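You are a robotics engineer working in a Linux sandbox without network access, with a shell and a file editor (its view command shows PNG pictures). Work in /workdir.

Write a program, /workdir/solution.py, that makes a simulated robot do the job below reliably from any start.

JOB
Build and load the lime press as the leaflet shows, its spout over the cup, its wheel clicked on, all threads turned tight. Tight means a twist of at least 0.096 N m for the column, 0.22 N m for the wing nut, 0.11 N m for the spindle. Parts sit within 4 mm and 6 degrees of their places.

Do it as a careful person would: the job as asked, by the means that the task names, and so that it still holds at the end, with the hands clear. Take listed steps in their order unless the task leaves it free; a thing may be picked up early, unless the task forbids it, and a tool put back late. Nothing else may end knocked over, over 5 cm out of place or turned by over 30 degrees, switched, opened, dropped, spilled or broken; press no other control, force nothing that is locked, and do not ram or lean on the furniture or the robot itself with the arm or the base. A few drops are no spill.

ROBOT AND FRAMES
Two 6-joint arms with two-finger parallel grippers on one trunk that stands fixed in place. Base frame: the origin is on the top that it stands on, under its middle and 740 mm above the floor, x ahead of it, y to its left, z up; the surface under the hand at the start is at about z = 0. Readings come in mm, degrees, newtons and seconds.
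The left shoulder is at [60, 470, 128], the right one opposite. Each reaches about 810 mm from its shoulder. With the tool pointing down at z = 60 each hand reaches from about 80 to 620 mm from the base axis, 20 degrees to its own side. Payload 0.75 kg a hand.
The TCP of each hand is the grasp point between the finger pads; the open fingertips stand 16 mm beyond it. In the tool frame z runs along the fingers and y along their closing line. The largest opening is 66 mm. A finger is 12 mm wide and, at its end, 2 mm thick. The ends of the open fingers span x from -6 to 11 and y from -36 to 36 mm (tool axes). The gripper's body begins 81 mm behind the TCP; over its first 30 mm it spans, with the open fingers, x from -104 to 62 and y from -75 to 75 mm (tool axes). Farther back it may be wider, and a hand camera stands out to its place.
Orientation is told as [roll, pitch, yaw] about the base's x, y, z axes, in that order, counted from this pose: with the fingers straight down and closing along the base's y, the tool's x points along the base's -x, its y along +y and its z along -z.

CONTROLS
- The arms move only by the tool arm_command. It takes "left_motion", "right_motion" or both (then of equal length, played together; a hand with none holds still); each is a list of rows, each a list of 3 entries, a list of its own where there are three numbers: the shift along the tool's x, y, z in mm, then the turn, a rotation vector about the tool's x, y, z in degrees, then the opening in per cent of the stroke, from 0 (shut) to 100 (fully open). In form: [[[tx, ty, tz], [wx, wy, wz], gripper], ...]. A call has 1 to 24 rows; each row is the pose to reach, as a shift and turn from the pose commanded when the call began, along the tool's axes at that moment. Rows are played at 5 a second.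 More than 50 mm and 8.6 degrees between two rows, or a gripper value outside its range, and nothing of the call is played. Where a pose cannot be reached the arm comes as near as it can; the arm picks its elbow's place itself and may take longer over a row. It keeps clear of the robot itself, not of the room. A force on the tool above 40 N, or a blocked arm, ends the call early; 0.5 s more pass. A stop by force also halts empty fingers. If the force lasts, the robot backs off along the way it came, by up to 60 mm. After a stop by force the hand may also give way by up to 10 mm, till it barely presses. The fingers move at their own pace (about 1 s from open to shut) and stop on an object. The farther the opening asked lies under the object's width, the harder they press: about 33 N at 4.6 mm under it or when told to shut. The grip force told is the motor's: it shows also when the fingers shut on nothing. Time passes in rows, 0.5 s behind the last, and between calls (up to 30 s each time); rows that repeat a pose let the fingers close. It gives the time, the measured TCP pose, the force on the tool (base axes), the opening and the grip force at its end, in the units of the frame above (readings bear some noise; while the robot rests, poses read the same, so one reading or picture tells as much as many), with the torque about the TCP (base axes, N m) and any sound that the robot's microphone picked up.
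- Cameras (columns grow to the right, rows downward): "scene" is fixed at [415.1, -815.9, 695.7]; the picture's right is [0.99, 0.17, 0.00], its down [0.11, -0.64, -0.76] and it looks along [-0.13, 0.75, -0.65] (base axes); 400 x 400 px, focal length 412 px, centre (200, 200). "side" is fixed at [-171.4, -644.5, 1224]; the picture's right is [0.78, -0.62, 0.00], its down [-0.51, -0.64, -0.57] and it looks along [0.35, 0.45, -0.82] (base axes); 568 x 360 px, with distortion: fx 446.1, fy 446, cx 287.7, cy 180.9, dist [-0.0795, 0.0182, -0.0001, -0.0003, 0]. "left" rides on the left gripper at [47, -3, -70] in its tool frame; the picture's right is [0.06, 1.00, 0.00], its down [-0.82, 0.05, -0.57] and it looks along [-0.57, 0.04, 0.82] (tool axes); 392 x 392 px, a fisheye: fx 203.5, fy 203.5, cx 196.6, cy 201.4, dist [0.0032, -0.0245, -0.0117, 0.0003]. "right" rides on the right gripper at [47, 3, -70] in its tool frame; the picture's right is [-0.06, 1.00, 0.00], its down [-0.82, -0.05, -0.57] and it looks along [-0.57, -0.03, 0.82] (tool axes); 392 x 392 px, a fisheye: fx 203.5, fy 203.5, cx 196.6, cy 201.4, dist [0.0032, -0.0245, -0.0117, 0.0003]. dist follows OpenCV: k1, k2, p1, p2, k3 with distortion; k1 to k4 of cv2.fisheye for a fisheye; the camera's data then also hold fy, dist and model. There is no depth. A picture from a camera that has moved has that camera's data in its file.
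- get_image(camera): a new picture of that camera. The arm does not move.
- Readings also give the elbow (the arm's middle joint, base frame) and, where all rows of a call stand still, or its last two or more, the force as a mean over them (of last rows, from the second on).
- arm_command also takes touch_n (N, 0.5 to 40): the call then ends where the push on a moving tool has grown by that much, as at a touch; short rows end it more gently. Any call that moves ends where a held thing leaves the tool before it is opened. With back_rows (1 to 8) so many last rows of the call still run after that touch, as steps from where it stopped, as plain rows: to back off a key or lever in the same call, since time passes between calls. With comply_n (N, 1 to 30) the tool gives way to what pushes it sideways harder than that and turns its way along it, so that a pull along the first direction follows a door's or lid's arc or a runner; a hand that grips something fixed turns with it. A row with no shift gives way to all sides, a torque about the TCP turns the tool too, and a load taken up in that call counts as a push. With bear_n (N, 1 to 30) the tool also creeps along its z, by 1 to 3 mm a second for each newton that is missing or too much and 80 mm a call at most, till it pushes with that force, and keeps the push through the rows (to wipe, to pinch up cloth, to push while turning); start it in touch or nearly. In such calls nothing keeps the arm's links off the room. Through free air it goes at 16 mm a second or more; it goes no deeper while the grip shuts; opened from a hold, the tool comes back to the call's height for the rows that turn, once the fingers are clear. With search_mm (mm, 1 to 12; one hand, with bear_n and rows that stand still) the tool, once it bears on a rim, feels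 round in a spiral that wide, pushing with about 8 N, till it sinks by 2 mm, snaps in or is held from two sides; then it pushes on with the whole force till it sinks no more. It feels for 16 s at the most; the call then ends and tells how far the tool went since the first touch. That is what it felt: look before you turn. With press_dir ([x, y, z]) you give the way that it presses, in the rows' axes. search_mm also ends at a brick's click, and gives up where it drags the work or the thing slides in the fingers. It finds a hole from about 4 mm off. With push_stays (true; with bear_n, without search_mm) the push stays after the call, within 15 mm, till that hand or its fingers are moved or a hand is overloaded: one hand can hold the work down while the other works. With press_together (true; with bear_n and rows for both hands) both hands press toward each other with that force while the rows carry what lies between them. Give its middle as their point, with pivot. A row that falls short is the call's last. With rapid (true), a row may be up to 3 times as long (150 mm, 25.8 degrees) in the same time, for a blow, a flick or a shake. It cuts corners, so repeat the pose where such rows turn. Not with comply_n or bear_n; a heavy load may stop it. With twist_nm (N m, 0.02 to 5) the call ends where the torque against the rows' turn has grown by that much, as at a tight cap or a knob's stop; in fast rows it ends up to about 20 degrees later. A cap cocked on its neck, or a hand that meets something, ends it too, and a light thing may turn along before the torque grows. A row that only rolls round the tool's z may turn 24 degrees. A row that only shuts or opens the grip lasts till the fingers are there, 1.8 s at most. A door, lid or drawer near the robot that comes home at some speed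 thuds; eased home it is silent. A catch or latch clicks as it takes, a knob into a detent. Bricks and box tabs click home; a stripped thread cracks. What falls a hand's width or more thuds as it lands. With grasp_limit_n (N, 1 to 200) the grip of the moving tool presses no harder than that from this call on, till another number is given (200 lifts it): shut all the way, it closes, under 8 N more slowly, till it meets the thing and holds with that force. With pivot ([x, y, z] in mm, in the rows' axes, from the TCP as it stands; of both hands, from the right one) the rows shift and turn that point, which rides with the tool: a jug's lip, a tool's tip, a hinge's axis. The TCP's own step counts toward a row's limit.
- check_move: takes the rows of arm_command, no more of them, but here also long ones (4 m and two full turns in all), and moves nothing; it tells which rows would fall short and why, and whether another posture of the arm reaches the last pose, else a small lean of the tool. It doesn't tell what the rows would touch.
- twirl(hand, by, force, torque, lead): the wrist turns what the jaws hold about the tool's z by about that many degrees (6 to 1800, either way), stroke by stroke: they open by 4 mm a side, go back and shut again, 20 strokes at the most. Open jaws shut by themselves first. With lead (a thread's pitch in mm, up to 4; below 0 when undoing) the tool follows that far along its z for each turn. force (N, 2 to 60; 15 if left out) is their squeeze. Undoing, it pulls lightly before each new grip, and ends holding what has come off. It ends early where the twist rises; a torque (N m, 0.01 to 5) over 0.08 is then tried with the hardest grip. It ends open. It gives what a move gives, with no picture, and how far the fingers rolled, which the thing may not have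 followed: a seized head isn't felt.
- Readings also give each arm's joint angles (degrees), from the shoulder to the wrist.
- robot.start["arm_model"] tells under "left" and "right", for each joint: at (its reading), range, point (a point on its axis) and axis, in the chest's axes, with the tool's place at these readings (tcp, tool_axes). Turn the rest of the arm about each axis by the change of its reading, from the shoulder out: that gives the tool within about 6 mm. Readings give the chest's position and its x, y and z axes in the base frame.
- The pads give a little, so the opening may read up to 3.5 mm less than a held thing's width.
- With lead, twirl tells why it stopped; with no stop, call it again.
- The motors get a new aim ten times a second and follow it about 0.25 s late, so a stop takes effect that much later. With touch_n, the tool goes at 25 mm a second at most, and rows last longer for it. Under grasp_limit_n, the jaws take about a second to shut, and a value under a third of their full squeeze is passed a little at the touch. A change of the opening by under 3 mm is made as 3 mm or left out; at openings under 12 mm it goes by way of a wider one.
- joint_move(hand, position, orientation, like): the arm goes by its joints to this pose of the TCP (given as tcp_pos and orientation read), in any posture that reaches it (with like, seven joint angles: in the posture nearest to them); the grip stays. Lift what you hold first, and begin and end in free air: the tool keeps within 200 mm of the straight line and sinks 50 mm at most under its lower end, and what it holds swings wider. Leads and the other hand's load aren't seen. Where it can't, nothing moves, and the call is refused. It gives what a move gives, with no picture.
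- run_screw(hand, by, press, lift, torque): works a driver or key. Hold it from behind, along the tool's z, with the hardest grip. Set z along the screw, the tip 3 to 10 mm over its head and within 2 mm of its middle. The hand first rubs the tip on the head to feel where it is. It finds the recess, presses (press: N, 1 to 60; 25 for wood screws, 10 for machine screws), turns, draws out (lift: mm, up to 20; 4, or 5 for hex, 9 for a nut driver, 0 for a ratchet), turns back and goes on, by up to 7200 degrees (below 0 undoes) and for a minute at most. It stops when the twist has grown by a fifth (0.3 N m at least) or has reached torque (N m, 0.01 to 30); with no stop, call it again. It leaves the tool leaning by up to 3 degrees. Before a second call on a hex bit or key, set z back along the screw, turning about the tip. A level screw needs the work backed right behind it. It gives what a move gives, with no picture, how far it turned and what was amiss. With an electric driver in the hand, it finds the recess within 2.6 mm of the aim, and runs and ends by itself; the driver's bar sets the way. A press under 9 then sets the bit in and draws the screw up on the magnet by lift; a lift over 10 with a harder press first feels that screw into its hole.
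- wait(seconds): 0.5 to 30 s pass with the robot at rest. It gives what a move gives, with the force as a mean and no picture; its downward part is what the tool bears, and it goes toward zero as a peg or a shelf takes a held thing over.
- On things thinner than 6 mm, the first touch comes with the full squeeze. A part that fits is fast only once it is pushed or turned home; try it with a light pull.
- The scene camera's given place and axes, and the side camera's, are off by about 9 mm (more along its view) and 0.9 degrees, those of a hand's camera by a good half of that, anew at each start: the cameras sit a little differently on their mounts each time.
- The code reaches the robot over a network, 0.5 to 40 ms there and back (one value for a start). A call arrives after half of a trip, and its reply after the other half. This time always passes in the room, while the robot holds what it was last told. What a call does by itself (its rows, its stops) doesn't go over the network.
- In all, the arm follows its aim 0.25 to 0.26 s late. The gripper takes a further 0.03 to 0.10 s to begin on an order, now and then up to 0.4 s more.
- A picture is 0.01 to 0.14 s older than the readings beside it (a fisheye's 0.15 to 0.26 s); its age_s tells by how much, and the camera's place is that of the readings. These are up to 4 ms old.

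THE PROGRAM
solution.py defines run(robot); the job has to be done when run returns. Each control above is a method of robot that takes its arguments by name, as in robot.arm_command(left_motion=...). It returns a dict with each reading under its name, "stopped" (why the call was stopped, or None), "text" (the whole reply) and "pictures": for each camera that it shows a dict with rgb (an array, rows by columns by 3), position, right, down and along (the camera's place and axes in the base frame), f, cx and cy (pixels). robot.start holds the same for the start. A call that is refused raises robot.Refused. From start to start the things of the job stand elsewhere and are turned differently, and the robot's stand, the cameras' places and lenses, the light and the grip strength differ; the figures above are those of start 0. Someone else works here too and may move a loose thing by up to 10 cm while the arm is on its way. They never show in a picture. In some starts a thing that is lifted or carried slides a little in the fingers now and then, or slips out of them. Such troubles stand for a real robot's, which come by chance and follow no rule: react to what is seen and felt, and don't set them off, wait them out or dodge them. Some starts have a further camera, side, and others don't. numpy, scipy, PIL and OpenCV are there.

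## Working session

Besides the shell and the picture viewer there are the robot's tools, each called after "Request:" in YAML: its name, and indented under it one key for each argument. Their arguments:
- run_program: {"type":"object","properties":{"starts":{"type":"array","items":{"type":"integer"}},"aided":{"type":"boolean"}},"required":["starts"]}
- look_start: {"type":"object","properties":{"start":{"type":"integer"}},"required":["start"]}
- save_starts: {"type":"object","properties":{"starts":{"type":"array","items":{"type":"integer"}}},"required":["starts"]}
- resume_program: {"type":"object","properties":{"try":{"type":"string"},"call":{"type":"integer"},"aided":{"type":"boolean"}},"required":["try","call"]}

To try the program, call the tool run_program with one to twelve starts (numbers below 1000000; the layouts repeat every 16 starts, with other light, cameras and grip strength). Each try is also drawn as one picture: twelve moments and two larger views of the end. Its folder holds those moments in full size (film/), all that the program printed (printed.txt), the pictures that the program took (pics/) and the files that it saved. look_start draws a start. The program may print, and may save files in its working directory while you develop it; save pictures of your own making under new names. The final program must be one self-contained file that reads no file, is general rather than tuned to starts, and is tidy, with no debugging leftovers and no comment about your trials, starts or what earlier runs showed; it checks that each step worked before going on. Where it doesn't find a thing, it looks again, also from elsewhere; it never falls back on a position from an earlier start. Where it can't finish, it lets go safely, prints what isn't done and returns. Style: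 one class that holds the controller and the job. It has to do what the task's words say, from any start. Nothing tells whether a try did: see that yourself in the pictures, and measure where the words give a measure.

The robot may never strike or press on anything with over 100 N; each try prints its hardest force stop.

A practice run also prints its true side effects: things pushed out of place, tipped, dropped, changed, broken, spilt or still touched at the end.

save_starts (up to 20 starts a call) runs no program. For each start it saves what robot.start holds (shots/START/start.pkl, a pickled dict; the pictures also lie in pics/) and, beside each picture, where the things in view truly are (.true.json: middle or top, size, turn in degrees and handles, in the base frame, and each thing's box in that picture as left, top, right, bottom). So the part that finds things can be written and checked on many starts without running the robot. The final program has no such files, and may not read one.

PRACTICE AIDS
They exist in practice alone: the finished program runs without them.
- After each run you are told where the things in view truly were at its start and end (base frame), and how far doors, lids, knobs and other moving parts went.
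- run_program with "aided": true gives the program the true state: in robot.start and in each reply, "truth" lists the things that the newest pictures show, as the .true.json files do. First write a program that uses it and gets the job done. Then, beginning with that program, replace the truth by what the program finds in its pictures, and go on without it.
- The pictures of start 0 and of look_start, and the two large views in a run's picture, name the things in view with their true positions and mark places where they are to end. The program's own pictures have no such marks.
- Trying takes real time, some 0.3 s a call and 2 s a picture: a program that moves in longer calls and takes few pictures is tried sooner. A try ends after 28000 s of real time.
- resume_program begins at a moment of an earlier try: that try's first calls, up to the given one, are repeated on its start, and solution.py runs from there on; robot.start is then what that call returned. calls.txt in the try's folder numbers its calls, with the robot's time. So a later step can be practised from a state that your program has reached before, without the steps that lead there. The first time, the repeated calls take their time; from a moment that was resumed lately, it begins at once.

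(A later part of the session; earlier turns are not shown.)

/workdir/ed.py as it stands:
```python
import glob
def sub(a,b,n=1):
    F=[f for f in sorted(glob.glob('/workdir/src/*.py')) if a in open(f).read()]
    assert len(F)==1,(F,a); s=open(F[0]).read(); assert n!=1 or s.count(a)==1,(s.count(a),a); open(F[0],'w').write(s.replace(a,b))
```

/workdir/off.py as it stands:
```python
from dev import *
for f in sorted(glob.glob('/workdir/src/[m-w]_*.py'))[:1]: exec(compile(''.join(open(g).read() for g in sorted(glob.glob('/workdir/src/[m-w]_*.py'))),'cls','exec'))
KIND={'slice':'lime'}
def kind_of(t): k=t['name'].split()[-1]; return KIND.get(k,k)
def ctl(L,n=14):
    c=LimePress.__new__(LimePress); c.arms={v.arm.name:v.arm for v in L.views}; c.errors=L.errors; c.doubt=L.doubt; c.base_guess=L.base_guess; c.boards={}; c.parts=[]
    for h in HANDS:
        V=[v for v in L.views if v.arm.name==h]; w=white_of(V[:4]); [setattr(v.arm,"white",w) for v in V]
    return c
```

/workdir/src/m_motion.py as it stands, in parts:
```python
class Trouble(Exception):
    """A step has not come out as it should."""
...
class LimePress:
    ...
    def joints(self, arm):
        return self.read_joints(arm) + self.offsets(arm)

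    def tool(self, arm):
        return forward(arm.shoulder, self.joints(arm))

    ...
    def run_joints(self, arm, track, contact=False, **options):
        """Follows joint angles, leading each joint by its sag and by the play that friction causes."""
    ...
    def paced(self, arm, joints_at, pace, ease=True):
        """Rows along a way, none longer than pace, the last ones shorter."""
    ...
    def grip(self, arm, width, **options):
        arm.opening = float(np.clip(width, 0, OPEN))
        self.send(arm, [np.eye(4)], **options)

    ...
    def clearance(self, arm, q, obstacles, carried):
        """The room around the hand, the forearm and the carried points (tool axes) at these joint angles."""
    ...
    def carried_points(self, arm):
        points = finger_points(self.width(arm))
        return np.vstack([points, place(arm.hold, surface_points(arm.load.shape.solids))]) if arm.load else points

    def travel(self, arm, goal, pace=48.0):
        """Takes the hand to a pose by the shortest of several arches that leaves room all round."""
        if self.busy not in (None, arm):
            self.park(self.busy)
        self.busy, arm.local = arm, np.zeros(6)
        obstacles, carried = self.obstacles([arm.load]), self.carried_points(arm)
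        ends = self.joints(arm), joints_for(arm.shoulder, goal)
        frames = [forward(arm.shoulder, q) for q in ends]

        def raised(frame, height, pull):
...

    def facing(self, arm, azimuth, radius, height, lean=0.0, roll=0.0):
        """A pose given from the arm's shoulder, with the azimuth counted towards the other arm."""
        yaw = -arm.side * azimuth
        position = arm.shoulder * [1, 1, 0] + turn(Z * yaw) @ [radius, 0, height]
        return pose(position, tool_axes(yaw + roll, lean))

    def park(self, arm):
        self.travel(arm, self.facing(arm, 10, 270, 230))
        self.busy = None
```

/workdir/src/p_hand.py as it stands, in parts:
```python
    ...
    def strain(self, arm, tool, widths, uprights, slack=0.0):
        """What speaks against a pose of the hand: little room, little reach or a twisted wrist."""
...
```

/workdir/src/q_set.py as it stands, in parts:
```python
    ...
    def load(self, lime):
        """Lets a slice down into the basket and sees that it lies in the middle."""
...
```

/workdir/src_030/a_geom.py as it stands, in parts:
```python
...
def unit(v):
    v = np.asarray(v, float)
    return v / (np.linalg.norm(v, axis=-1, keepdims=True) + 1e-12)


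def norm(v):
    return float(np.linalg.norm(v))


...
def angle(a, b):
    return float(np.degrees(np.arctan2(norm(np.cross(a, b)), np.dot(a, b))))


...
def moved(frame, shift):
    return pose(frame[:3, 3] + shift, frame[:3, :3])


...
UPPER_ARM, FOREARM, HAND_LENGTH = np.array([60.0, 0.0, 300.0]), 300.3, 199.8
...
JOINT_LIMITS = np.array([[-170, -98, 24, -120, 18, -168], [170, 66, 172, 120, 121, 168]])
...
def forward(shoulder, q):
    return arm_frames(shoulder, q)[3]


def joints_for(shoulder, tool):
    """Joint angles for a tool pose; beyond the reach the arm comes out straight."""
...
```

```bash
cd /workdir; python3 - <<'E'
s=open('src/m_motion.py').read()
i=s.index('    def travel(self'); j=s.index('    def facing(self')
new='''    def raised(self, arm, frame, height, pull):
        """Joint angles for a pose lifted to a height and pulled towards the shoulder, as far as the reach demands."""
        inward = unit((arm.shoulder - frame[:3, 3]) * [1, 1, 0])
        pull = min(pull, max(0.0, norm((arm.shoulder - frame[:3, 3])[:2]) - 280))
        frame = moved(frame, Z * max(0.0, height - frame[2, 3]) + inward * pull)
        for _ in range(20):
            if norm(frame[:3, 3] - HAND_LENGTH * frame[:3, 2] - arm.shoulder) < 597:
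                break
            frame = moved(frame, inward * 8)
        return np.clip(joints_for(arm.shoulder, frame), *JOINT_LIMITS)

    def span(self, arm, a, b):
        """The length of the way between two postures."""
        return max(norm(forward(arm.shoulder, a)[:3, 3] - forward(arm.shoulder, b)[:3, 3]), 2.5 * np.abs(a - b).max())

    def find_route(self, arm, goal):
        """The postures along the shortest arch that leaves room all round; if none does, the best one is bent until it does."""
        obstacles, carried = self.obstacles([arm.load]), self.carried_points(arm)
        ends = [self.joints(arm), joints_for(arm.shoulder, goal)]
        frames = [forward(arm.shoulder, q) for q in ends]
        wanted = [min(30.0, self.clearance(arm, q, obstacles, carried)) - 1.5 for q in ends]

        def spans(route):
            return [self.span(arm, a, b) for a, b in zip(route, route[1:])]

        def cost_of(route, bound):
            total = cost = sum(spans(route))
            for a, b, span, gone in zip(route, route[1:], spans(route), np.cumsum([0] + spans(route))):
                count = int(span / 14) + 1
                for part in (np.arange(count) + 0.5) / count:
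                    if cost >= bound:
                        return cost
                    at = gone + part * span
                    need = min(30.0, wanted[0] + 0.15 * at, wanted[1] + 0.15 * (total - at))
                    room = self.clearance(arm, a + part * (b - a), obstacles, carried)
                    cost += 0.5 * max(0.0, need - room) ** 2 + 3000 * (room < min(4.0, need))
            return cost

        arches = [[ends[0], *(self.raised(arm, frame, height, pull) for frame in frames), ends[1]] for pull in (0, 70, 160)
                  for height in min(frame[2, 3] for frame in frames) + np.array([20, 50, 90, 130, 180, 240])]
        routes, best, least = sorted([ends] + arches, key=lambda route: sum(spans(route))), None, np.inf
        chance = np.random.default_rng(int(self.reply["time"]))
        for index in range(400):
            if index < len(routes):
                route = routes[index]
            elif least > 1500:
                bends = best[1:-1] or ends
                route = [ends[0], *(np.clip(q + chance.normal(0, chance.choice([0, 3, 8]), 6), *JOINT_LIMITS) for q in bends), ends[1]]
            else:
                break
            cost = cost_of(route, least)
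            if cost < least:
                best, least = route, cost
        if least > 3000:
            raise Trouble(f"the {arm.name} arm finds no free way")
        return best

    def travel(self, arm, goal, pace=48.0):
        """Takes the hand to a pose, round all that is in the way."""
        if self.busy not in (None, arm):
            self.park(self.busy)
        self.busy, arm.local = arm, np.zeros(6)
        route, track = self.find_route(arm, goal), []
        for a, b in zip(route, route[1:]):
            if b is route[-1] or self.span(arm, a, b) > 1:
                track += self.paced(arm, lambda part: a + part * (b - a), pace, ease=b is route[-1])
        if not self.run_joints(arm, track, rapid=True) and norm(self.tool(arm)[:3, 3] - goal[:3, 3]) > 12:
            raise Trouble(f"the {arm.name} arm has been stopped on its way")

'''
open('src/m_motion.py','w').write(s[:i]+new+s[j:])
E
cat > t35.py <<'E'
from off import *
d,goal,h=pickle.load(open('/tmp/fail.pkl','rb')); c=LimePress.__new__(LimePress); vars(c).update(d); arm=c.arms[h]
ob,ca=c.obstacles([arm.load]),c.carried_points(arm)
for k in range(6):
    c.reply['time']=k; t=time.time()
    try: r=c.find_route(arm,goal)
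    except Trouble as e: print(e,time.time()-t); continue
    print('%.1fs'%(time.time()-t),[(forward(arm.shoulder,q)[:3,3].round().tolist(),round(angle(forward(arm.shoulder,q)[:3,2],-Z))) for q in r[1:-1]],[int(c.clearance(arm,a+p*(b-a),ob,ca)) for a,b in zip(r,r[1:]) for p in np.linspace(0,1,12)])
E
python3 t35.py
```

```text
0.9s [([420.0, -240.0, 352.0], 5), ([234.0, -100.0, 427.0], 17)] [13, 32, 37, 44, 44, 42, 39, 35, 30, 30, 31, 45, 45, 52, 59, 60, 60, 60, 60, 60, 60, 60, 60, 60, 60, 60, 60, 60, 60, 42, 20, 22, 11, 17, 12, 12]
0.9s [([380.0, -212.0, 404.0], 12), ([243.0, -86.0, 382.0], 9)] [13, 36, 47, 58, 60, 60, 60, 60, 60, 60, 60, 60, 60, 60, 60, 60, 60, 60, 60, 60, 60, 60, 60, 60, 60, 60, 60, 50, 32, 23, 20, 3, 8, 8, 10, 12]
1.0s [([381.0, -229.0, 379.0], 7), ([209.0, -40.0, 376.0], 15)] [13, 33, 41, 46, 46, 44, 41, 38, 40, 38, 55, 60, 60, 60, 60, 60, 60, 60, 60, 60, 60, 60, 60, 60, 60, 60, 60, 60, 54, 38, 33, 30, 26, 16, 16, 12]
1.1s [([404.0, -231.0, 385.0], 10), ([158.0, -30.0, 344.0], 9)] [13, 33, 43, 51, 52, 52, 50, 47, 48, 42, 60, 60, 60, 60, 60, 60, 60, 60, 60, 60, 60, 60, 60, 60, 60, 60, 60, 60, 60, 60, 47, 36, 28, 22, 18, 12]
1.0s [([446.0, -272.0, 389.0], 12), ([230.0, -72.0, 378.0], 11)] [13, 32, 42, 49, 51, 52, 50, 47, 48, 47, 60, 60, 60, 60, 60, 60, 60, 60, 60, 60, 60, 60, 60, 60, 60, 60, 60, 50, 42, 35, 20, 13, 15, 7, 12, 12]
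1.1s [([394.0, -233.0, 393.0], 10), ([214.0, -179.0, 507.0], 29)] [13, 33, 42, 50, 54, 53, 52, 49, 50, 49, 60, 60, 60, 60, 60, 60, 60, 60, 60, 60, 60, 60, 60, 60, 60, 60, 60, 60, 60, 60, 60, 37, 24, 14, 11, 12]
```

```bash
cd /workdir; python3 - <<'E'
from ed import sub
sub("            elif least > 1500:\n","            elif least > sum(spans(best)) + 400:\n")
sub("        for index in range(400):\n","        for index in range(300):\n")
sub("""        return self.strain(arm, moved(tool, Z * 2), [grip.width + 4], uprights, slack) + 5 * max(0.0, 1 - spare)""",
"""        return self.strain(arm, moved(tool, Z * 2), [grip.width + 4], uprights, slack) + 5 * max(0.0, 1 - spare) + 0.4 * max(0.0, 20 - spare)""")
E
python3 t35.py; python3 mock.py 9 0 6; python3 mock.py 7 0 6 1 | grep -v "poke\|stroke\|hold\|measure\|inspect\|last look\|grasp"
```

```text
0.9s [([420.0, -240.0, 352.0], 5), ([234.0, -100.0, 427.0], 17)] [13, 32, 37, 44, 44, 42, 39, 35, 30, 30, 31, 45, 45, 52, 59, 60, 60, 60, 60, 60, 60, 60, 60, 60, 60, 60, 60, 60, 60, 42, 20, 22, 11, 17, 12, 12]
1.0s [([401.0, -212.0, 392.0], 12), ([243.0, -20.0, 368.0], 24)] [13, 35, 45, 56, 60, 60, 60, 60, 60, 60, 60, 60, 60, 60, 60, 60, 60, 60, 60, 60, 60, 60, 60, 60, 60, 60, 60, 56, 47, 33, 31, 29, 22, 18, 18, 12]
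1.0s [([381.0, -229.0, 379.0], 7), ([209.0, -40.0, 376.0], 15)] [13, 33, 41, 46, 46, 44, 41, 38, 40, 38, 55, 60, 60, 60, 60, 60, 60, 60, 60, 60, 60, 60, 60, 60, 60, 60, 60, 60, 54, 38, 33, 30, 26, 16, 16, 12]
1.1s [([404.0, -231.0, 385.0], 10), ([158.0, -30.0, 344.0], 9)] [13, 33, 43, 51, 52, 52, 50, 47, 48, 42, 60, 60, 60, 60, 60, 60, 60, 60, 60, 60, 60, 60, 60, 60, 60, 60, 60, 60, 60, 60, 47, 36, 28, 22, 18, 12]
1.0s [([446.0, -272.0, 389.0], 12), ([230.0, -72.0, 378.0], 11)] [13, 32, 42, 49, 51, 52, 50, 47, 48, 47, 60, 60, 60, 60, 60, 60, 60, 60, 60, 60, 60, 60, 60, 60, 60, 60, 60, 50, 42, 35, 20, 13, 15, 7, 12, 12]
1.1s [([394.0, -233.0, 393.0], 10), ([214.0, -179.0, 507.0], 29)] [13, 33, 42, 50, 54, 53, 52, 49, 50, 49, 60, 60, 60, 60, 60, 60, 60, 60, 60, 60, 60, 60, 60, 60, 60, 60, 60, 60, 60, 60, 60, 37, 24, 14, 11, 12]
The press is built and loaded.
calls 695 26s
  plan cup left lean 10 w 43.8 cost 11
  plan pan left lean 20 w 1.6 cost 14
  plan disc left lean 20 w 50.6 cost 32
  plan basket left lean 30 w 58.4 cost 9
  plan lime right lean 20 w 45.2 cost 8
  plan lime left lean -30 w 45.2 cost 16
  plan plunger right lean 30 w 17.4 cost 9
  plan column right lean 10 w 19.2 cost 3
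  wind column right lean 5.0 start -90 friction 0.05
  tight [0.45, 0.45, 0.45, 0.45, 0.45] w 18.2 
  plan column right lean 0 w 19.2 cost 0
  wind column right lean 0.1 start -90 friction 0.05
  tight [0.45, 0.45, 0.45, 0.45, 0.45] w 18.2 
  plan crossbar right lean 0 w 30 cost 5
  plan washer right lean 10 w 22 cost 15
  plan washer right lean 0 w 22 cost 2
  plan nut right lean 64 w 39 cost 31
  wind nut right lean 8.0 start -20 friction 0.05
  tight [0.45] w 14.6 
  plan nut right lean 0 w 39 cost 1
  wind nut right lean 0.0 start -90 friction 0.05
  tight [0.45] w 14.6 
  plan spindle right lean 75 w 11.6 cost 78
  wind spindle right lean 0.9 start -90 friction 0.05
  tight [0.45, 0.45, 0.45, 0.45, 0.45] w 27 
  plan wheel right lean 10 w 56 cost 4
  press 8 [0.26 0.12 2.63] [0. 0. 0.] False
  press 14 [0.26 0.12 2.63] [0. 0. 0.] False
  press 20 [0.26 0.12 2.63] [0. 0. 0.] True
The press is built and loaded.
calls 695 37s
```

Request:
run_program:
  starts: [0,3,4,10,14,6,7,13,2,11]
  aided: true

```text
start 0: the program ran to its end; ended at 1148 s after 1117 calls; force stops 6, the hardest at 46 N; side effects: none; picture: runs/031_start0/film.png
truly, at the start (base frame, mm): red press base middle [306.0, -30.0, 30.0], turned -90.0 degrees; blue juice cup middle [201.0, 385.0, 18.0], turned -132.0 degrees; juice pan middle [424.0, 347.0, 21.0], turned -123.0 degrees; black drain disc middle [278.0, 328.0, 14.0], turned -166.0 degrees; steel basket middle [445.0, 132.0, 41.0], turned 180.0 degrees; lime slice middle [122.0, 271.0, 6.0], turned -13.0 degrees; lime slice middle [226.0, 148.0, 16.0], turned 130.0 degrees; wooden plunger middle [313.0, 165.0, 38.0], turned -90.0 degrees; red crossbar middle [349.0, -286.0, 31.0], turned -89.0 degrees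; washer middle [282.0, -199.0, 22.0], turned -89.0 degrees; washer middle [222.0, -200.0, 22.0], turned -89.0 degrees; column middle [418.0, -201.0, 94.0], turned -89.0 degrees; wing nut middle [387.0, -327.0, 18.0], turned 55.0 degrees; column middle [418.0, -260.0, 94.0], turned -89.0 degrees; wing nut middle [192.0, -387.0, 18.0], turned -53.0 degrees; spindle middle [544.0, -387.0, 12.0], turned -58.0 degrees
truly, at the end (base frame, mm): red press base middle [306.0, -28.0, 30.0], turned -89.0 degrees; blue juice cup middle [260.0, -29.0, 36.0], turned -132.0 degrees; juice pan middle [319.0, -28.0, 66.0], turned -90.0 degrees; black drain disc middle [328.0, -28.0, 67.0], turned 47.0 degrees; steel basket middle [328.0, -27.0, 94.0], turned 163.0 degrees; lime slice middle [328.0, -28.0, 89.0], turned 4.0 degrees; lime slice middle [328.0, -28.0, 77.0], turned 134.0 degrees; wooden plunger middle [329.0, -29.0, 123.0], turned -105.0 degrees; red crossbar middle [329.0, -29.0, 165.0], turned -89.0 degrees; washer middle [330.0, -98.0, 170.0], turned -148.0 degrees; washer middle [327.0, 41.0, 170.0], turned -134.0 degrees; column middle [327.0, 42.0, 102.0], turned 104.0 degrees; wing nut middle [399.0, -314.0, 18.0], turned 57.0 degrees; column middle [329.0, -98.0, 102.0], turned -73.0 degrees; wing nut middle [205.0, -378.0, 18.0], turned -52.0 degrees; spindle middle [544.0, -387.0, 12.0], turned -58.0 degrees
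  0.5  0.   0.3 -1.4] [-0.2  0.1  0.1  0.   0.  -0.1]
  [939 1049s] stops so far: 3, the hardest at 46 N / stopped in row 5 (right hand): the force on the tool passed its limit at 40 N (the readings are from after the stop)
  [940 1051s] stops so far: 4, the hardest at 46 N / stopped in row 10 (right hand): the force on the tool passed its limit at 40 N (the readings are from after the stop)
  grasp [11.1 -4.4 25.2  1.  -3.7 -1.2] w 21.3 f 0.1 [-12.0, -9.1, 34.3]
the nut is not in the fingers.
  measure nut [ 402.3 -316.7   18.5] [0.79, -0.62, -0.04] support 0.65 colour 0.95
  plan nut right lean 15 w 9.6 cost 47
  last look 0.52 0.38 [-0.1 -0.1  0.3  0.1 -0.   0.2] [ 0.1 -0.3 -0.  -0.  -0.   0. ]
  grasp [11.9  0.2 25.2 -0.  -3.8  0.7] w 23.2 f 2.7 [12.6, 7.7, 32.9]
the nut is not in the fingers.
  measure nut [ 401.2 -315.5   19.5] [0.82, -0.57, -0.01] support 0.67 colour 0.95
  plan nut right lean -30 w 9.6 cost 34
  last look 0.70 0.80 [-0.3 -0.2  0.3 -0.1  0.1  0.8] [-0.1 -0.1  0.6 -0.   0.   0.2]
  [1053 1108s] stops so far: 5, the hardest at 46 N / stopped in row 8 (right hand): the force on the tool passed its limit at 42 N (the readings are from after the stop)
  grasp [10.7 -3.9 23.5  1.2 -3.5 -1.1] w 21.5 f 0.1 [-14.7, -9.1, 31.8]
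the nut is not in the fingers.
  measure nut [ 407.5 -309.7   19.4] [0.83, -0.56, 0.0] support 0.67 colour 0.98
  plan nut right lean -15 w 9.6 cost 30
  last look 0.66 0.81 [-0.   0.6  0.4  0.2  0.4  0.4] [0.1 0.4 0.  0.  0.1 0.4]
  [1110 1137s] stops so far: 6, the hardest at 46 N / stopped in row 11 (right hand): the force on the tool passed its limit at 40 N (the readings are from after the stop)
  grasp [16.6 -0.6 27.   0.8 -4.7  0.1] w 22.8 f 4.0 [7.8, 1.1, 25.1]
the nut is not in the fingers.
                                                                                                                                                                                                                                                                                                                                                                                                                                                                                                                                                                                                                                                                                                                            
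FAILED the nut cannot be fitted

start 3: the program ran to its end; ended at 1806 s after 1370 calls; force stops 0; side effects: none; picture: runs/031_start3/film.png
truly, at the start (base frame, mm): red press base middle [356.0, 20.0, 30.0], turned -90.0 degrees; blue juice cup middle [198.0, 298.0, 18.0], turned 52.0 degrees; juice pan middle [505.0, 312.0, 24.0], turned -29.0 degrees; black drain disc middle [363.0, 336.0, 14.0], turned -91.0 degrees; steel basket middle [470.0, 197.0, 41.0], turned -91.0 degrees; lime slice middle [242.0, 483.0, 6.0], turned 4.0 degrees; lime slice middle [290.0, 188.0, 16.0], turned 129.0 degrees; wooden plunger middle [377.0, 204.0, 38.0], turned -91.0 degrees; red crossbar middle [401.0, -235.0, 31.0], turned -90.0 degrees; washer middle [336.0, -147.0, 22.0], turned -90.0 degrees; washer middle [276.0, -147.0, 22.0], turned -90.0 degrees; column middle [471.0, -150.0, 94.0], turned -90.0 degrees; wing nut middle [336.0, -215.0, 20.0], turned -90.0 degrees; column middle [471.0, -210.0, 94.0], turned -90.0 degrees; wing nut middle [276.0, -215.0, 20.0], turned -90.0 degrees; spindle middle [492.0, -356.0, 19.0], turned -125.0 degrees
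truly, at the end (base frame, mm): red press base middle [356.0, 20.0, 30.0], turned -90.0 degrees; blue juice cup middle [311.0, 19.0, 36.0], turned 81.0 degrees; juice pan middle [370.0, 21.0, 66.0], turned -90.0 degrees; black drain disc middle [379.0, 21.0, 67.0], turned -120.0 degrees; steel basket middle [379.0, 20.0, 94.0], turned -120.0 degrees; lime slice middle [380.0, 22.0, 89.0], turned 68.0 degrees; lime slice middle [380.0, 22.0, 77.0], turned 113.0 degrees; wooden plunger middle [379.0, 19.0, 123.0], turned -105.0 degrees; red crossbar middle [378.0, 21.0, 165.0], turned -90.0 degrees; washer middle [378.0, 90.0, 170.0], turned 143.0 degrees; washer middle [379.0, -50.0, 170.0], turned 163.0 degrees; column middle [378.0, 90.0, 102.0], turned -59.0 degrees; wing nut middle [378.0, 90.0, 181.0], turned -42.0 degrees; column middle [379.0, -50.0, 102.0], turned -62.0 degrees; wing nut middle [379.0, -50.0, 181.0], turned -147.0 degrees; spindle middle [378.0, 21.0, 191.0], turned -63.0 degrees
7.3 M 0.11 w 27.9 [-0.7 -0.3 -0.6] ([22.0, 0.6, 208.0], 117.0, 0)
  stroke 3 gone 118 left 15.7 M 0.10 w 28.2 [-0.8 -1.  -0.3] ([22.0, 0.6, 207.0], 1.0, 0)
  stroke 4 gone 180 left 13.2 M 0.05 w 28.1 [-0.8 -0.4 -2.1] ([22.0, 0.6, 204.0], 180.0, 0)
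  stroke 5 gone 179 left 10.7 M 0.01 w 28.2 [-0.5  0.3 -0.3] ([22.0, 0.6, 202.0], -2.0, 0)
  stroke 6 gone 179 left 8.2 M 0.05 w 28.2 [-0.6 -0.8 -0.1] ([22.0, 0.6, 199.0], 175.0, 0)
  stroke 7 gone 180 left 5.7 M 0.12 w 27.5 [ 0.5  1.6 11.1] ([22.0, 0.6, 197.0], -9.0, 0)
  stroke 8 gone 180 left 3.2 M 0.11 w 28.2 [-0.8  0.1  1.3] ([22.0, 0.6, 194.0], 168.0, 0)
  stroke 9 gone 179 left 0.7 M 0.07 w 27.7 [-0.9 -0.9 -3.3] ([22.0, 0.6, 192.0], -12.0, 0)
  [1301 1713s] stopped in row 6 (left hand): the torque grew by the amount asked
  stroke 10 gone 52 left 0.0 M -0.29 w 27.9 [ 1.3 -0.6 -0.6] ([22.0, 0.6, 191.0], -62.0, 0)
  tight [0.29, 0.43, 0.35, 0.26, 0.33] w 27.0 ([22.0, 0.6, 191.0], -63.0, 0)
TRUE spindle ([22.0, 0.6, 191.0], -63.0, 0) [([356.0, 20.0, 30.0], -89.0, 0)]
== mark 1317 t=1730 wall=2289 spindle
  measure wheel [ 299.5 -343.1   20.6] [0.0, 0.0, 1.0] support 0.92 colour 0.83
  plan wheel right lean 30 w 56 cost 15
  last look 0.79 0.89 [-0.6 -0.2  0.4 -1.2  0.   0.6] [-1.3  0.1 -0.2  0.2  0.   0.1]
  grasp [-0.   0.2 -0.  -0.4 -0.1 -0.4] w 55.1 f 32.7 [1.6, 1.3, 0.2]
  hold 0.84 129 [-0.1 -0.2 -0.   1.   0.7 -0.6]
  poke [0. 0.] at [-0.8 -0.2 16.7] reached 3.8 of 12.0 [3.1, 4.9, 0.8]
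  press 8 [-0.3 -0.4  1. ] [1.0, -1.8, 10.2] False
  press 14 [-0.1 -0.6  0.9] [0.0, 0.3, 13.8] False
  [1361 1792s] heard: snap
  press 20 [-0.4  0.2 -0.1] [-0.5, 1.9, 20.9] True
  inspect wheel 0.72 0.81 [-0.  -0.1] [ 0.1  0.6 -0.6  0.4  0. ]
TRUE wheel  [([356.0, 20.0, 30.0], -90.0, 0)]
== mark 1369 t=1802 wall=2367 wheel
                                                                                                                                                                                                                                                                                                                                                                                                                                                                                                                                                                                                                                                                                                                            
ALL DONE

start 4: the program ran to its end; ended at 2133 s after 1796 calls; force stops 0; side effects: none; picture: runs/031_start4/film.png
truly, at the start (base frame, mm): red press base middle [355.0, 70.0, 30.0], turned -90.0 degrees; blue juice cup middle [193.0, 352.0, 18.0], turned -63.0 degrees; juice pan middle [499.0, 379.0, 24.0], turned -110.0 degrees; black drain disc middle [346.0, 397.0, 14.0], turned -90.0 degrees; steel basket middle [487.0, 239.0, 41.0], turned -10.0 degrees; lime slice middle [276.0, 323.0, 16.0], turned 90.0 degrees; lime slice middle [276.0, 248.0, 16.0], turned 130.0 degrees; wooden plunger middle [363.0, 265.0, 38.0], turned -90.0 degrees; red crossbar middle [394.0, -181.0, 31.0], turned -93.0 degrees; washer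 middle [333.0, -90.0, 22.0], turned -93.0 degrees; washer middle [273.0, -87.0, 22.0], turned -93.0 degrees; column middle [468.0, -99.0, 94.0], turned -93.0 degrees; wing nut middle [424.0, -58.0, 9.0], turned 23.0 degrees; column middle [465.0, -159.0, 94.0], turned -93.0 degrees; wing nut middle [200.0, -265.0, 8.0], turned -157.0 degrees; spindle middle [543.0, -168.0, 12.0], turned 80.0 degrees
truly, at the end (base frame, mm): red press base middle [387.0, 57.0, 30.0], turned -72.0 degrees; blue juice cup middle [344.0, 42.0, 36.0], turned -31.0 degrees; juice pan middle [399.0, 61.0, 66.0], turned -73.0 degrees; black drain disc middle [409.0, 64.0, 67.0], turned -163.0 degrees; steel basket middle [410.0, 63.0, 94.0], turned -15.0 degrees; lime slice middle [410.0, 62.0, 89.0], turned 91.0 degrees; lime slice middle [408.0, 62.0, 77.0], turned 142.0 degrees; wooden plunger middle [409.0, 63.0, 123.0], turned -87.0 degrees; red crossbar middle [409.0, 65.0, 165.0], turned -72.0 degrees; washer middle [430.0, -2.0, 170.0], turned -25.0 degrees; washer middle [386.0, 130.0, 170.0], turned -84.0 degrees; column middle [386.0, 131.0, 102.0], turned -59.0 degrees; wing nut middle [430.0, -2.0, 186.0], turned 106.0 degrees; column middle [430.0, -2.0, 102.0], turned -46.0 degrees; wing nut middle [386.0, 131.0, 181.0], turned 102.0 degrees; spindle middle [543.0, -168.0, 12.0], turned 80.0 degrees
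1.0, 0.3, 6.4]
  poke [ 2.6 -1.5] at [ 1.6 -1.5 16.3] reached 15.5 of 14.0 [-2.6, -0.4, 7.3]
  poke [ 3. -0.] at [ 2.7  0.8 16.5] reached 15.4 of 14.0 [-2.1, -1.2, 5.4]
  poke [2.6 1.5] at [ 2.8  1.2 16.8] reached 15.1 of 14.0 [1.7, 0.9, 6.1]
the nut does not go into its place.
  hold 0.54 88 [-0.5 -0.2  1.3 -0.2 -0.9  0.7]
  poke [0. 0.] at [-0.1 -0.  16.3] reached 14.8 of 14.0 [0.4, 0.0, 7.0]
  poke [1.3 0.7] at [ 2.3  1.7 18.7] reached 14.7 of 14.0 [1.4, 2.0, 7.1]
  poke [0.  1.5] at [-1.2  1.4 17.6] reached 12.9 of 14.0 [0.6, 3.9, 6.1]
  poke [-1.3  0.7] at [-0.6  0.9 15.8] reached 9.2 of 14.0 [0.9, 2.2, 2.9]
  wind nut right lean 9.1 start 27 friction 0.02
  stroke 0 gone 132 left 7.0 M 0.04 w 14.8 [-0.8 -1.2 -1.1] ([23.2, -69.6, 188.0], 92.0, 0)
  missed 20.7 [-1.2  3.5 -5.7]
  stroke 1 gone 180 left 6.4 M 0.06 w 14.8 [-0.8 -0.9  1.2] ([22.2, -69.6, 188.0], -87.0, 0)
  stroke 2 gone 179 left 5.8 M 0.03 w 14.8 [-0.9 -2.  -1.4] ([23.2, -69.6, 187.0], 95.0, 0)
  stroke 3 gone 179 left 5.2 M 0.08 w 15.2 [ 0.3 -3.3  1.8] ([22.0, -70.0, 187.0], -84.0, 0)
  stroke 4 gone 180 left 4.6 M 0.08 w 15.2 [-0.5 -3.  -0. ] ([22.0, -70.0, 186.0], 96.0, 0)
  missed 10.5 [ 0.8  1.4 -6.4]
  base False [0. 0. 0.]
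  bar 0.18 588 [ 8.2  2.3 -0.5 -0.6]
the press has been moved.
  base False [0. 0. 0.]
  bar 0.20 518 [ 6.2 -7.7  0.3 -0.2]
  base False [0. 0. 0.]
  bar 0.16 543 [ 7.2 -2.9  0.3 -0.5]
the crossbar is not where it should be.
  base False [0. 0. 0.]
  bar 0.18 512 [ 6.2 -3.7 -0.5 -0.5]
  base False [0. 0. 0.]
  bar 0.17 526 [ 6.9 -4.1 -0.1 -0.1]
the crossbar is not where it should be.
  base False [0. 0. 0.]
  bar 0.19 544 [ 5.9 -4.5 -0.4 -0.3]
  base False [0. 0. 0.]
  bar 0.17 566 [ 7.2 -3.5  0.5 -0.5]
the crossbar is not where it should be.
                                                                                                                                                                                                                                                                                                                                                                                                                                                                                                                                                                                                                                                                                                                            
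FAILED the nut cannot be fitted

start 10: the program ran to its end; ended at 1700 s after 1255 calls; force stops 0; side effects: none; picture: runs/031_start10/film.png
truly, at the start (base frame, mm): red press base middle [356.0, -80.0, 30.0], turned -90.0 degrees; blue juice cup middle [195.0, 195.0, 18.0], turned 23.0 degrees; juice pan middle [506.0, 227.0, 24.0], turned -72.0 degrees; black drain disc middle [319.0, 298.0, 13.0], turned -1.0 degrees; steel basket middle [474.0, 89.0, 41.0], turned 2.0 degrees; lime slice middle [164.0, 314.0, 6.0], turned -27.0 degrees; lime slice middle [276.0, 98.0, 16.0], turned 130.0 degrees; wooden plunger middle [363.0, 115.0, 38.0], turned -90.0 degrees; red crossbar middle [401.0, -335.0, 31.0], turned -90.0 degrees; washer middle [336.0, -247.0, 22.0], turned -90.0 degrees; washer middle [276.0, -247.0, 22.0], turned -90.0 degrees; column middle [471.0, -250.0, 94.0], turned -90.0 degrees; wing nut middle [336.0, -315.0, 20.0], turned -90.0 degrees; column middle [471.0, -310.0, 94.0], turned -90.0 degrees; wing nut middle [214.0, -450.0, 8.0], turned 88.0 degrees; spindle middle [420.0, -462.0, 19.0], turned -31.0 degrees
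truly, at the end (base frame, mm): red press base middle [355.0, -80.0, 30.0], turned -90.0 degrees; blue juice cup middle [310.0, -80.0, 36.0], turned 21.0 degrees; juice pan middle [369.0, -79.0, 66.0], turned -90.0 degrees; black drain disc middle [378.0, -80.0, 67.0], turned 149.0 degrees; steel basket middle [379.0, -82.0, 94.0], turned -9.0 degrees; lime slice middle [380.0, -81.0, 77.0], turned -178.0 degrees; lime slice middle [380.0, -82.0, 89.0], turned 101.0 degrees; wooden plunger middle [379.0, -81.0, 123.0], turned -106.0 degrees; red crossbar middle [378.0, -79.0, 165.0], turned -91.0 degrees; washer middle [378.0, -10.0, 170.0], turned 17.0 degrees; washer middle [377.0, -150.0, 170.0], turned -61.0 degrees; column middle [378.0, -10.0, 102.0], turned -67.0 degrees; wing nut middle [378.0, -150.0, 181.0], turned -56.0 degrees; column middle [378.0, -150.0, 102.0], turned -119.0 degrees; wing nut middle [378.0, -10.0, 181.0], turned 67.0 degrees; spindle middle [378.0, -79.0, 191.0], turned -125.0 degrees
2.1, 8.8]
  wind spindle right lean 0.4 start -90 friction 0.04
  stroke 0 gone 179 left 17.5 M 0.04 w 27.4 [-0.3  0.2 -0.3] ([23.0, 1.0, 208.0], 56.0, 0)
  stroke 1 gone 180 left 15.0 M 0.05 w 27.4 [-0.5  0.4  1.5] ([23.0, 1.0, 206.0], -123.0, 0)
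  stroke 2 gone 180 left 12.5 M 0.06 w 27.4 [ 0.5 -0.4 -2. ] ([23.0, 1.0, 203.0], 58.0, 0)
  stroke 3 gone 179 left 10.0 M 0.06 w 27.4 [-0.7  0.8 -2.1] ([23.0, 1.0, 201.0], -121.0, 0)
  stroke 4 gone 179 left 7.5 M 0.05 w 27.4 [-0.8  0.7 -2.2] ([23.0, 1.0, 198.0], 60.0, 0)
  stroke 5 gone 179 left 5.1 M 0.06 w 27.4 [-0.7  0.9  4.6] ([23.0, 1.0, 196.0], -119.0, 0)
  stroke 6 gone 179 left 2.6 M 0.06 w 27.4 [0.3 0.2 4.4] ([23.0, 1.0, 193.0], 61.0, 0)
  [1197 1622s] stopped in row 16 (right hand): the torque grew by the amount asked
  stroke 7 gone 170 left 0.2 M -0.17 w 27.4 [-0.1  0.2  2.6] ([23.0, 1.0, 191.0], -109.0, 0)
  tight [0.14, 0.19, 0.2, 0.29, 0.16] w 27.0 ([23.0, 1.0, 191.0], -125.0, 0)
TRUE spindle ([23.0, 1.0, 191.0], -125.0, 0) [([355.0, -80.0, 30.0], -90.0, 0)]
== mark 1212 t=1638 wall=1946 spindle
  measure wheel [ 489.9 -456.3   22. ] [0.0, 0.0, 1.0] support 0.75 colour 0.79
  plan wheel right lean 10 w 56 cost 6
  last look 0.76 0.80 [-0.1 -0.3  0.3  0.2  0.7  0. ] [ 0.1 -0.2  0.2  0.2 -0.   0. ]
  grasp [-0.3 -0.1 -1.4 -0.1  0.1  0. ] w 54.6 f 32.6 [0.0, 0.0, 4.9]
  hold 0.93 142 [ 0.   0.1 -0.6 -0.3 -0.1  0.1]
  poke [0. 0.] at [ 0.5 -0.3 15. ] reached 6.3 of 12.0 [2.9, 5.1, 1.6]
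  press 8 [ 2.1  1.2 -1. ] [2.3, 3.3, 10.0] False
  press 14 [ 1.8  0.6 -1.6] [2.0, 1.7, 13.6] False
  [1246 1686s] heard: snap
  press 20 [ 1.7  1.  -2.1] [2.7, 2.6, 21.0] True
  inspect wheel 0.90 0.90 [0.3 0.7] [ 0.7  0.6 -0.6  0.6  0. ]
TRUE wheel  [([355.0, -80.0, 30.0], -90.0, 0)]
== mark 1254 t=1696 wall=2008 wheel
                                                                                                                                                                                                                                                                                                                                                                                                                                                                                                                                                                                                                                                                                                                            
ALL DONE

start 14: the program ran to its end; ended at 3332 s after 2964 calls; force stops 0; side effects: none; picture: runs/031_start14/film.png
truly, at the start (base frame, mm): red press base middle [356.0, -80.0, 30.0], turned -90.0 degrees; blue juice cup middle [267.0, 311.0, 23.0], turned 94.0 degrees; juice pan middle [496.0, 308.0, 18.0], turned 164.0 degrees; black drain disc middle [368.0, 299.0, 13.0], turned 130.0 degrees; steel basket middle [463.0, 201.0, 41.0], turned 96.0 degrees; lime slice middle [276.0, 173.0, 16.0], turned 90.0 degrees; lime slice middle [276.0, 98.0, 16.0], turned 130.0 degrees; wooden plunger middle [363.0, 115.0, 38.0], turned -90.0 degrees; red crossbar middle [401.0, -340.0, 31.0], turned -86.0 degrees; washer middle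 [330.0, -257.0, 22.0], turned -86.0 degrees; washer middle [270.0, -261.0, 22.0], turned -86.0 degrees; column middle [465.0, -251.0, 94.0], turned -86.0 degrees; wing nut middle [335.0, -325.0, 20.0], turned -86.0 degrees; column middle [469.0, -311.0, 94.0], turned -86.0 degrees; wing nut middle [275.0, -329.0, 20.0], turned -86.0 degrees; spindle middle [475.0, -357.0, 22.0], turned 7.0 degrees
truly, at the end (base frame, mm): red press base middle [356.0, -80.0, 30.0], turned -90.0 degrees; blue juice cup middle [310.0, -80.0, 36.0], turned -23.0 degrees; juice pan middle [369.0, -79.0, 66.0], turned -88.0 degrees; black drain disc middle [379.0, -79.0, 67.0], turned 5.0 degrees; steel basket middle [379.0, -80.0, 94.0], turned 40.0 degrees; lime slice middle [382.0, -81.0, 77.0], turned 54.0 degrees; lime slice middle [378.0, -82.0, 89.0], turned 101.0 degrees; wooden plunger middle [379.0, -80.0, 123.0], turned -107.0 degrees; red crossbar middle [379.0, -79.0, 165.0], turned -90.0 degrees; washer middle [378.0, -9.0, 170.0], turned -12.0 degrees; washer middle [378.0, -149.0, 170.0], turned -86.0 degrees; column middle [378.0, -10.0, 102.0], turned -72.0 degrees; wing nut middle [303.0, -419.0, 17.0], turned 143.0 degrees; column middle [378.0, -150.0, 102.0], turned -54.0 degrees; wing nut middle [378.0, -10.0, 181.0], turned -140.0 degrees; spindle middle [474.0, -359.0, 22.0], turned 51.0 degrees
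72, 0.03] support 0.53 colour 0.45
  measure nut [ -26.1 -185.1   40.2] [-0.0, -0.0, 1.0] support 0.04 colour 0.00
  measure nut [ 303.8 -411.7   27.5] [0.84, -0.54, -0.0] support 0.18 colour 0.44
  measure nut [ 322.6 -248.6   10.9] [-0.86, -0.51, 0.02] support 0.55 colour 0.09
  measure nut [ 401.6 -291.5   11.9] [0.87, 0.49, -0.01] support 0.75 colour 0.19
  measure nut [ 505.  -410.8   13.2] [-0.0, -0.0, 1.0] support 0.23 colour 0.00
  measure nut [ 316.2 -418.2   28.6] [-0.0, -0.0, 1.0] support 0.39 colour 0.73
  measure nut [ 617.2 -494.7   17.7] [-0.0, -0.0, 1.0] support 0.27 colour 0.01
  measure nut [ 332.3 -546.3   34. ] [-0.0, 0.01, 1.0] support 0.00 colour 0.00
  measure nut [ 393.2 -406.7   26.9] [0.72, 0.69, 0.01] support 0.47 colour 0.13
  measure nut [ 400.2 -424.1   37.5] [-0.7, -0.71, 0.04] support 0.25 colour 0.05
  measure nut [ 293.7 -400.4   27. ] [1.0, -0.03, -0.0] support 0.17 colour 0.37
  measure nut [ 294.2 -407.    13.3] [0.0, 0.0, 1.0] support 0.17 colour 0.48
  measure nut [ 355.6 -559.5   -0.5] [-0.24, 0.0, 0.97] support 0.17 colour 0.01
  measure nut [ 289.9 -427.5   31.3] [-0.7, -0.71, -0.05] support 0.30 colour 0.46
  measure nut [ 269.2 -267.2   19.9] [0.18, 0.13, 0.98] support 0.47 colour 0.11
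  measure nut [ 411.  -388.5    7. ] [-0.15, -0.19, 0.97] support 0.50 colour 0.11
  measure nut [ 294.1 -403.9   11.7] [-0.19, -0.18, 0.97] support 0.24 colour 0.45
  measure nut [ 175.6 -447.2   30.7] [-0.17, 0.29, 0.94] support 0.27 colour 0.03
  measure nut [ 281.7 -414.3   10.4] [-0.24, 0.97, 0.01] support 0.27 colour 0.23
  measure nut [ 411.3 -285.    14.8] [-0.0, 0.0, 1.0] support 0.79 colour 0.26
  measure nut [ 396.2 -298.2   26.9] [-0.0, 0.27, 0.96] support 0.53 colour 0.16
the nut is not to be found.
                                                                                                                                                                                                                                                                                                                                                                                                                                                                                                                                                                                                                                                                                                                            
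FAILED the nut cannot be fitted

start 6: the program ran to its end; ended at 2294 s after 1960 calls; force stops 0; side effects: none; picture: runs/031_start6/film.png
truly, at the start (base frame, mm): red press base middle [356.0, 20.0, 30.0], turned -90.0 degrees; blue juice cup middle [212.0, 359.0, 18.0], turned 158.0 degrees; juice pan middle [502.0, 357.0, 23.0], turned -25.0 degrees; black drain disc middle [346.0, 380.0, 14.0], turned -75.0 degrees; steel basket middle [482.0, 196.0, 41.0], turned 30.0 degrees; lime slice middle [235.0, 466.0, 6.0], turned -43.0 degrees; lime slice middle [281.0, 188.0, 16.0], turned 131.0 degrees; wooden plunger middle [367.0, 207.0, 38.0], turned -89.0 degrees; red crossbar middle [401.0, -235.0, 31.0], turned -90.0 degrees; washer middle [336.0, -147.0, 22.0], turned -90.0 degrees; washer middle [276.0, -147.0, 22.0], turned -90.0 degrees; column middle [471.0, -150.0, 94.0], turned -90.0 degrees; wing nut middle [448.0, -353.0, 18.0], turned 77.0 degrees; column middle [471.0, -210.0, 94.0], turned -90.0 degrees; wing nut middle [276.0, -215.0, 20.0], turned -90.0 degrees; spindle middle [484.0, -98.0, 12.0], turned 56.0 degrees
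truly, at the end (base frame, mm): red press base middle [356.0, 20.0, 30.0], turned -90.0 degrees; blue juice cup middle [311.0, 21.0, 36.0], turned 180.0 degrees; juice pan middle [369.0, 20.0, 66.0], turned -89.0 degrees; black drain disc middle [378.0, 20.0, 67.0], turned -116.0 degrees; steel basket middle [377.0, 20.0, 94.0], turned -4.0 degrees; lime slice middle [376.0, 20.0, 89.0], turned 17.0 degrees; lime slice middle [376.0, 19.0, 77.0], turned 132.0 degrees; wooden plunger middle [376.0, 20.0, 123.0], turned -106.0 degrees; red crossbar middle [377.0, 20.0, 165.0], turned -90.0 degrees; washer middle [378.0, -51.0, 170.0], turned -143.0 degrees; washer middle [378.0, 89.0, 170.0], turned -160.0 degrees; column middle [378.0, 90.0, 102.0], turned -61.0 degrees; wing nut middle [378.0, 90.0, 181.0], turned -69.0 degrees; column middle [378.0, -50.0, 102.0], turned -60.0 degrees; wing nut middle [378.0, -50.0, 181.0], turned -127.0 degrees; spindle middle [377.0, 20.0, 191.0], turned 10.0 degrees
 17.5 M 0.10 w 27.7 [-0.8 -0.1 -1.7] ([21.0, 0.0, 209.0], -151.0, 0)
  stroke 3 gone 96 left 16.2 M 0.07 w 28.2 [-0.7  0.4  0.7] ([21.0, 0.0, 207.0], 113.0, 0)
  stroke 4 gone 157 left 14.0 M 0.06 w 28.6 [-1.  -0.2  4.3] ([21.0, 0.0, 205.0], -52.0, 0)
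  stroke 5 gone 179 left 11.5 M 0.06 w 28.6 [-0.7 -0.3  1.8] ([21.0, 0.0, 202.0], 123.0, 0)
  stroke 6 gone 179 left 9.0 M 0.04 w 28.2 [-0.6 -0.8 -1. ] ([21.0, 0.0, 200.0], -63.0, 0)
  stroke 7 gone 180 left 6.5 M 0.04 w 28.6 [-0.4  0.4  3.2] ([21.0, 0.0, 197.0], 115.0, 0)
  stroke 8 gone 179 left 4.0 M 0.06 w 27.9 [-0.8 -0.8 -1.2] ([21.0, 0.0, 195.0], -65.0, 0)
  stroke 9 gone 180 left 1.5 M 0.04 w 28.2 [-0.4 -0.6  0.3] ([21.0, 0.0, 192.0], 114.0, 0)
  [1893 2204s] stopped in row 10 (left hand): the torque grew by the amount asked
  stroke 10 gone 93 left 0.3 M -0.20 w 27.5 [-0.6  0.  -0.2] ([21.0, 0.0, 191.0], 21.0, 0)
  tight [0.17, 0.21, 0.31, 0.24, 0.28] w 27.1 ([21.0, 0.0, 191.0], 10.0, 0)
TRUE spindle ([21.0, 0.0, 191.0], 10.0, 0) [([356.0, 20.0, 30.0], -90.0, 0)]
== mark 1909 t=2221 wall=2518 spindle
  measure wheel [ 299.9 -364.5   18.7] [0.0, -0.29, 0.96] support 0.80 colour 0.80
  plan wheel right lean 30 w 56 cost 14
  last look 0.79 0.77 [ 0.1 -0.2  0.1  0.7  0.1  0.4] [ 0.1 -0.2 -0.1  0.1 -0.1  0. ]
  grasp [-0.5 -0.6 -0.1  0.1  0.1  0.4] w 55.0 f 30.2 [-0.3, -1.1, 0.3]
  hold 0.88 141 [ 0.3  0.  -0.1 -0.   0.9 -0. ]
  poke [0. 0.] at [ 0.5 -0.  15.1] reached 1.3 of 12.0 [4.8, 5.2, 4.3]
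  press 8 [0.5 0.5 1.8] [2.6, -4.0, 8.7] False
  press 14 [0.5 1.  1.8] [2.8, -2.4, 13.5] False
  [1951 2282s] heard: snap
  press 20 [0.6 0.7 1.1] [2.5, -1.7, 19.6] True
  inspect wheel 0.70 0.77 [ 0.  -0.1] [ 0.1  0.6 -0.6  0.8  0. ]
TRUE wheel  [([356.0, 20.0, 30.0], -90.0, 0)]
== mark 1959 t=2291 wall=2600 wheel
                                                                                                                                                                                                                                                                                                                                                                                                                                                                                                                                                                                                                                                                                                                            
ALL DONE

start 7: the program ran to its end; ended at 607 s after 447 calls; force stops 0; side effects: none; picture: runs/031_start7/film.png
truly, at the start (base frame, mm): red press base middle [356.0, -80.0, 30.0], turned -90.0 degrees; blue juice cup middle [233.0, 335.0, 18.0], turned -98.0 degrees; juice pan middle [512.0, 223.0, 22.0], turned -135.0 degrees; black drain disc middle [346.0, 247.0, 14.0], turned -90.0 degrees; steel basket middle [477.0, 98.0, 41.0], turned 134.0 degrees; lime slice middle [193.0, 197.0, 6.0], turned 86.0 degrees; lime slice middle [276.0, 98.0, 16.0], turned 130.0 degrees; wooden plunger middle [363.0, 115.0, 38.0], turned -90.0 degrees; red crossbar middle [400.0, -361.0, 31.0], turned -86.0 degrees; washer middle [328.0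, -278.0, 22.0], turned -86.0 degrees; washer middle [269.0, -282.0, 22.0], turned -86.0 degrees; column middle [463.0, -271.0, 94.0], turned -86.0 degrees; wing nut middle [333.0, -345.0, 20.0], turned -86.0 degrees; column middle [468.0, -331.0, 94.0], turned -86.0 degrees; wing nut middle [272.0, -453.0, 18.0], turned 3.0 degrees; spindle middle [519.0, -378.0, 19.0], turned -21.0 degrees
truly, at the end (base frame, mm): red press base middle [356.0, -80.0, 30.0], turned -90.0 degrees; blue juice cup middle [251.0, 380.0, 22.0], turned -6.0 degrees; juice pan middle [512.0, 223.0, 22.0], turned -135.0 degrees; black drain disc middle [346.0, 247.0, 14.0], turned -90.0 degrees; steel basket middle [477.0, 98.0, 41.0], turned 134.0 degrees; lime slice middle [193.0, 197.0, 6.0], turned 86.0 degrees; lime slice middle [276.0, 98.0, 16.0], turned 130.0 degrees; wooden plunger middle [363.0, 115.0, 38.0], turned -90.0 degrees; red crossbar middle [400.0, -361.0, 31.0], turned -86.0 degrees; washer middle [328.0, -278.0, 22.0], turned -86.0 degrees; washer middle [269.0, -282.0, 22.0], turned -86.0 degrees; column middle [463.0, -271.0, 94.0], turned -86.0 degrees; wing nut middle [333.0, -345.0, 20.0], turned -86.0 degrees; column middle [468.0, -331.0, 94.0], turned -86.0 degrees; wing nut middle [272.0, -453.0, 18.0], turned 3.0 degrees; spindle middle [519.0, -378.0, 19.0], turned -21.0 degrees
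r 0.76
  measure cup [247.2 382.1  21.1] [-0.37, -0.04, 0.93] support 0.26 colour 0.76
  measure cup [247.1 381.8  21.5] [-0.37, -0.01, 0.93] support 0.25 colour 0.76
  measure cup [245.3 379.7  23.4] [0.25, 0.05, 0.97] support 0.27 colour 0.83
  measure cup [245.2 379.7  23.4] [0.25, 0.05, 0.97] support 0.27 colour 0.83
  measure cup [238.  367.6  38.2] [-0.01, -0.26, 0.97] support 0.18 colour 0.44
  measure cup [244.2 378.1  25.9] [-0.29, 0.27, 0.92] support 0.31 colour 0.78
  measure cup [243.9 378.2  26. ] [-0.3, 0.27, 0.92] support 0.27 colour 0.78
  measure cup [237.4 358.5  53.9] [-0.18, -0.14, 0.97] support 0.15 colour 0.29
  measure cup [246.5 387.2  29.6] [-0.23, -0.22, 0.95] support 0.22 colour 0.71
  measure cup [243.6 378.5  23.6] [-0.14, 0.21, 0.97] support 0.20 colour 0.78
  measure cup [245.  378.2  24.2] [-0.23, 0.22, 0.95] support 0.27 colour 0.79
  measure cup [241.7 381.4  26. ] [0.31, 0.05, 0.95] support 0.24 colour 0.82
  measure cup [247.8 379.9  21.6] [0.29, 0.03, 0.96] support 0.23 colour 0.79
  measure cup [245.3 380.1  21.6] [-0.05, 0.17, 0.98] support 0.24 colour 0.81
  measure cup [245.2 380.3  25.7] [-0.28, 0.11, 0.95] support 0.28 colour 0.77
  measure cup [246.7 380.6  21.8] [-0.26, 0.16, 0.95] support 0.29 colour 0.81
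  measure cup [245.6 379.3  23.7] [-0.27, 0.16, 0.95] support 0.28 colour 0.79
  measure cup [244.1 383.1  23.2] [-0.28, -0.12, 0.95] support 0.23 colour 0.73
  measure cup [241.2 389.8  32.2] [-0.25, -0.23, 0.94] support 0.18 colour 0.64
  measure cup [246.2 377.6  29.8] [-0.0, 0.0, 1.0] support 0.17 colour 0.71
  measure cup [245.8 377.9  29.4] [-0.0, 0.0, 1.0] support 0.17 colour 0.72
  measure cup [237.5 383.9  30.7] [-0.0, -0.0, 1.0] support 0.13 colour 0.68
the cup is not to be found.
                                                                                                                                                                                                                                                                                                                                                                                                                                                                                                                                                                                                                                                                                                                            
FAILED the cup cannot be fitted

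start 13: the program ran to its end; ended at 2179 s after 1879 calls; force stops 0; side effects: none; picture: runs/031_start13/film.png
truly, at the start (base frame, mm): red press base middle [356.0, 20.0, 30.0], turned -90.0 degrees; blue juice cup middle [172.0, 323.0, 18.0], turned -125.0 degrees; juice pan middle [469.0, 292.0, 24.0], turned -86.0 degrees; black drain disc middle [355.0, 367.0, 14.0], turned 9.0 degrees; steel basket middle [452.0, 204.0, 41.0], turned -89.0 degrees; lime slice middle [249.0, 366.0, 16.0], turned 170.0 degrees; lime slice middle [272.0, 189.0, 16.0], turned 131.0 degrees; wooden plunger middle [359.0, 208.0, 38.0], turned -89.0 degrees; red crossbar middle [401.0, -235.0, 31.0], turned -90.0 degrees; washer middle [336.0, -147.0, 22.0], turned -90.0 degrees; washer middle [276.0, -147.0, 22.0], turned -90.0 degrees; column middle [471.0, -150.0, 94.0], turned -90.0 degrees; wing nut middle [336.0, -215.0, 20.0], turned -90.0 degrees; column middle [471.0, -210.0, 94.0], turned -90.0 degrees; wing nut middle [198.0, -313.0, 8.0], turned 52.0 degrees; spindle middle [421.0, -89.0, 12.0], turned 89.0 degrees
truly, at the end (base frame, mm): red press base middle [356.0, 20.0, 30.0], turned -90.0 degrees; blue juice cup middle [309.0, 20.0, 36.0], turned -95.0 degrees; juice pan middle [370.0, 20.0, 66.0], turned -90.0 degrees; black drain disc middle [378.0, 20.0, 67.0], turned -31.0 degrees; steel basket middle [377.0, 20.0, 94.0], turned -112.0 degrees; lime slice middle [379.0, 19.0, 89.0], turned 147.0 degrees; lime slice middle [377.0, 19.0, 77.0], turned 127.0 degrees; wooden plunger middle [376.0, 20.0, 123.0], turned -100.0 degrees; red crossbar middle [379.0, 21.0, 165.0], turned -90.0 degrees; washer middle [377.0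, 90.0, 170.0], turned 171.0 degrees; washer middle [378.0, -50.0, 170.0], turned -95.0 degrees; column middle [378.0, 90.0, 102.0], turned -63.0 degrees; wing nut middle [378.0, -50.0, 181.0], turned -40.0 degrees; column middle [378.0, -50.0, 102.0], turned -58.0 degrees; wing nut middle [378.0, 90.0, 181.0], turned -40.0 degrees; spindle middle [379.0, 21.0, 191.0], turned 22.0 degrees
], -144.0, 0)
  not tight [0.0, 0.04, 0.07, 0.07, 0.08, 0.11, 0.13, 0.12, 0.16, 0.21] w 27.3 ([22.0, 1.0, 208.0], 165.0, 0)
  stroke 3 gone 136 left 14.3 M 0.13 w 27.6 [ 0.1  0.1 -4.8] ([23.0, 1.0, 206.0], 31.0, 0)
  stroke 4 gone 179 left 11.8 M 0.06 w 28.5 [-1.8 -0.2  6.3] ([23.0, 1.0, 203.0], -153.0, 0)
  stroke 5 gone 180 left 9.3 M 0.07 w 28.5 [-1.1 -0.9  1.2] ([23.0, 1.0, 201.0], 23.0, 0)
  stroke 6 gone 179 left 6.9 M 0.07 w 28.8 [-1.  -0.1  3.7] ([23.0, 1.0, 198.0], -156.0, 0)
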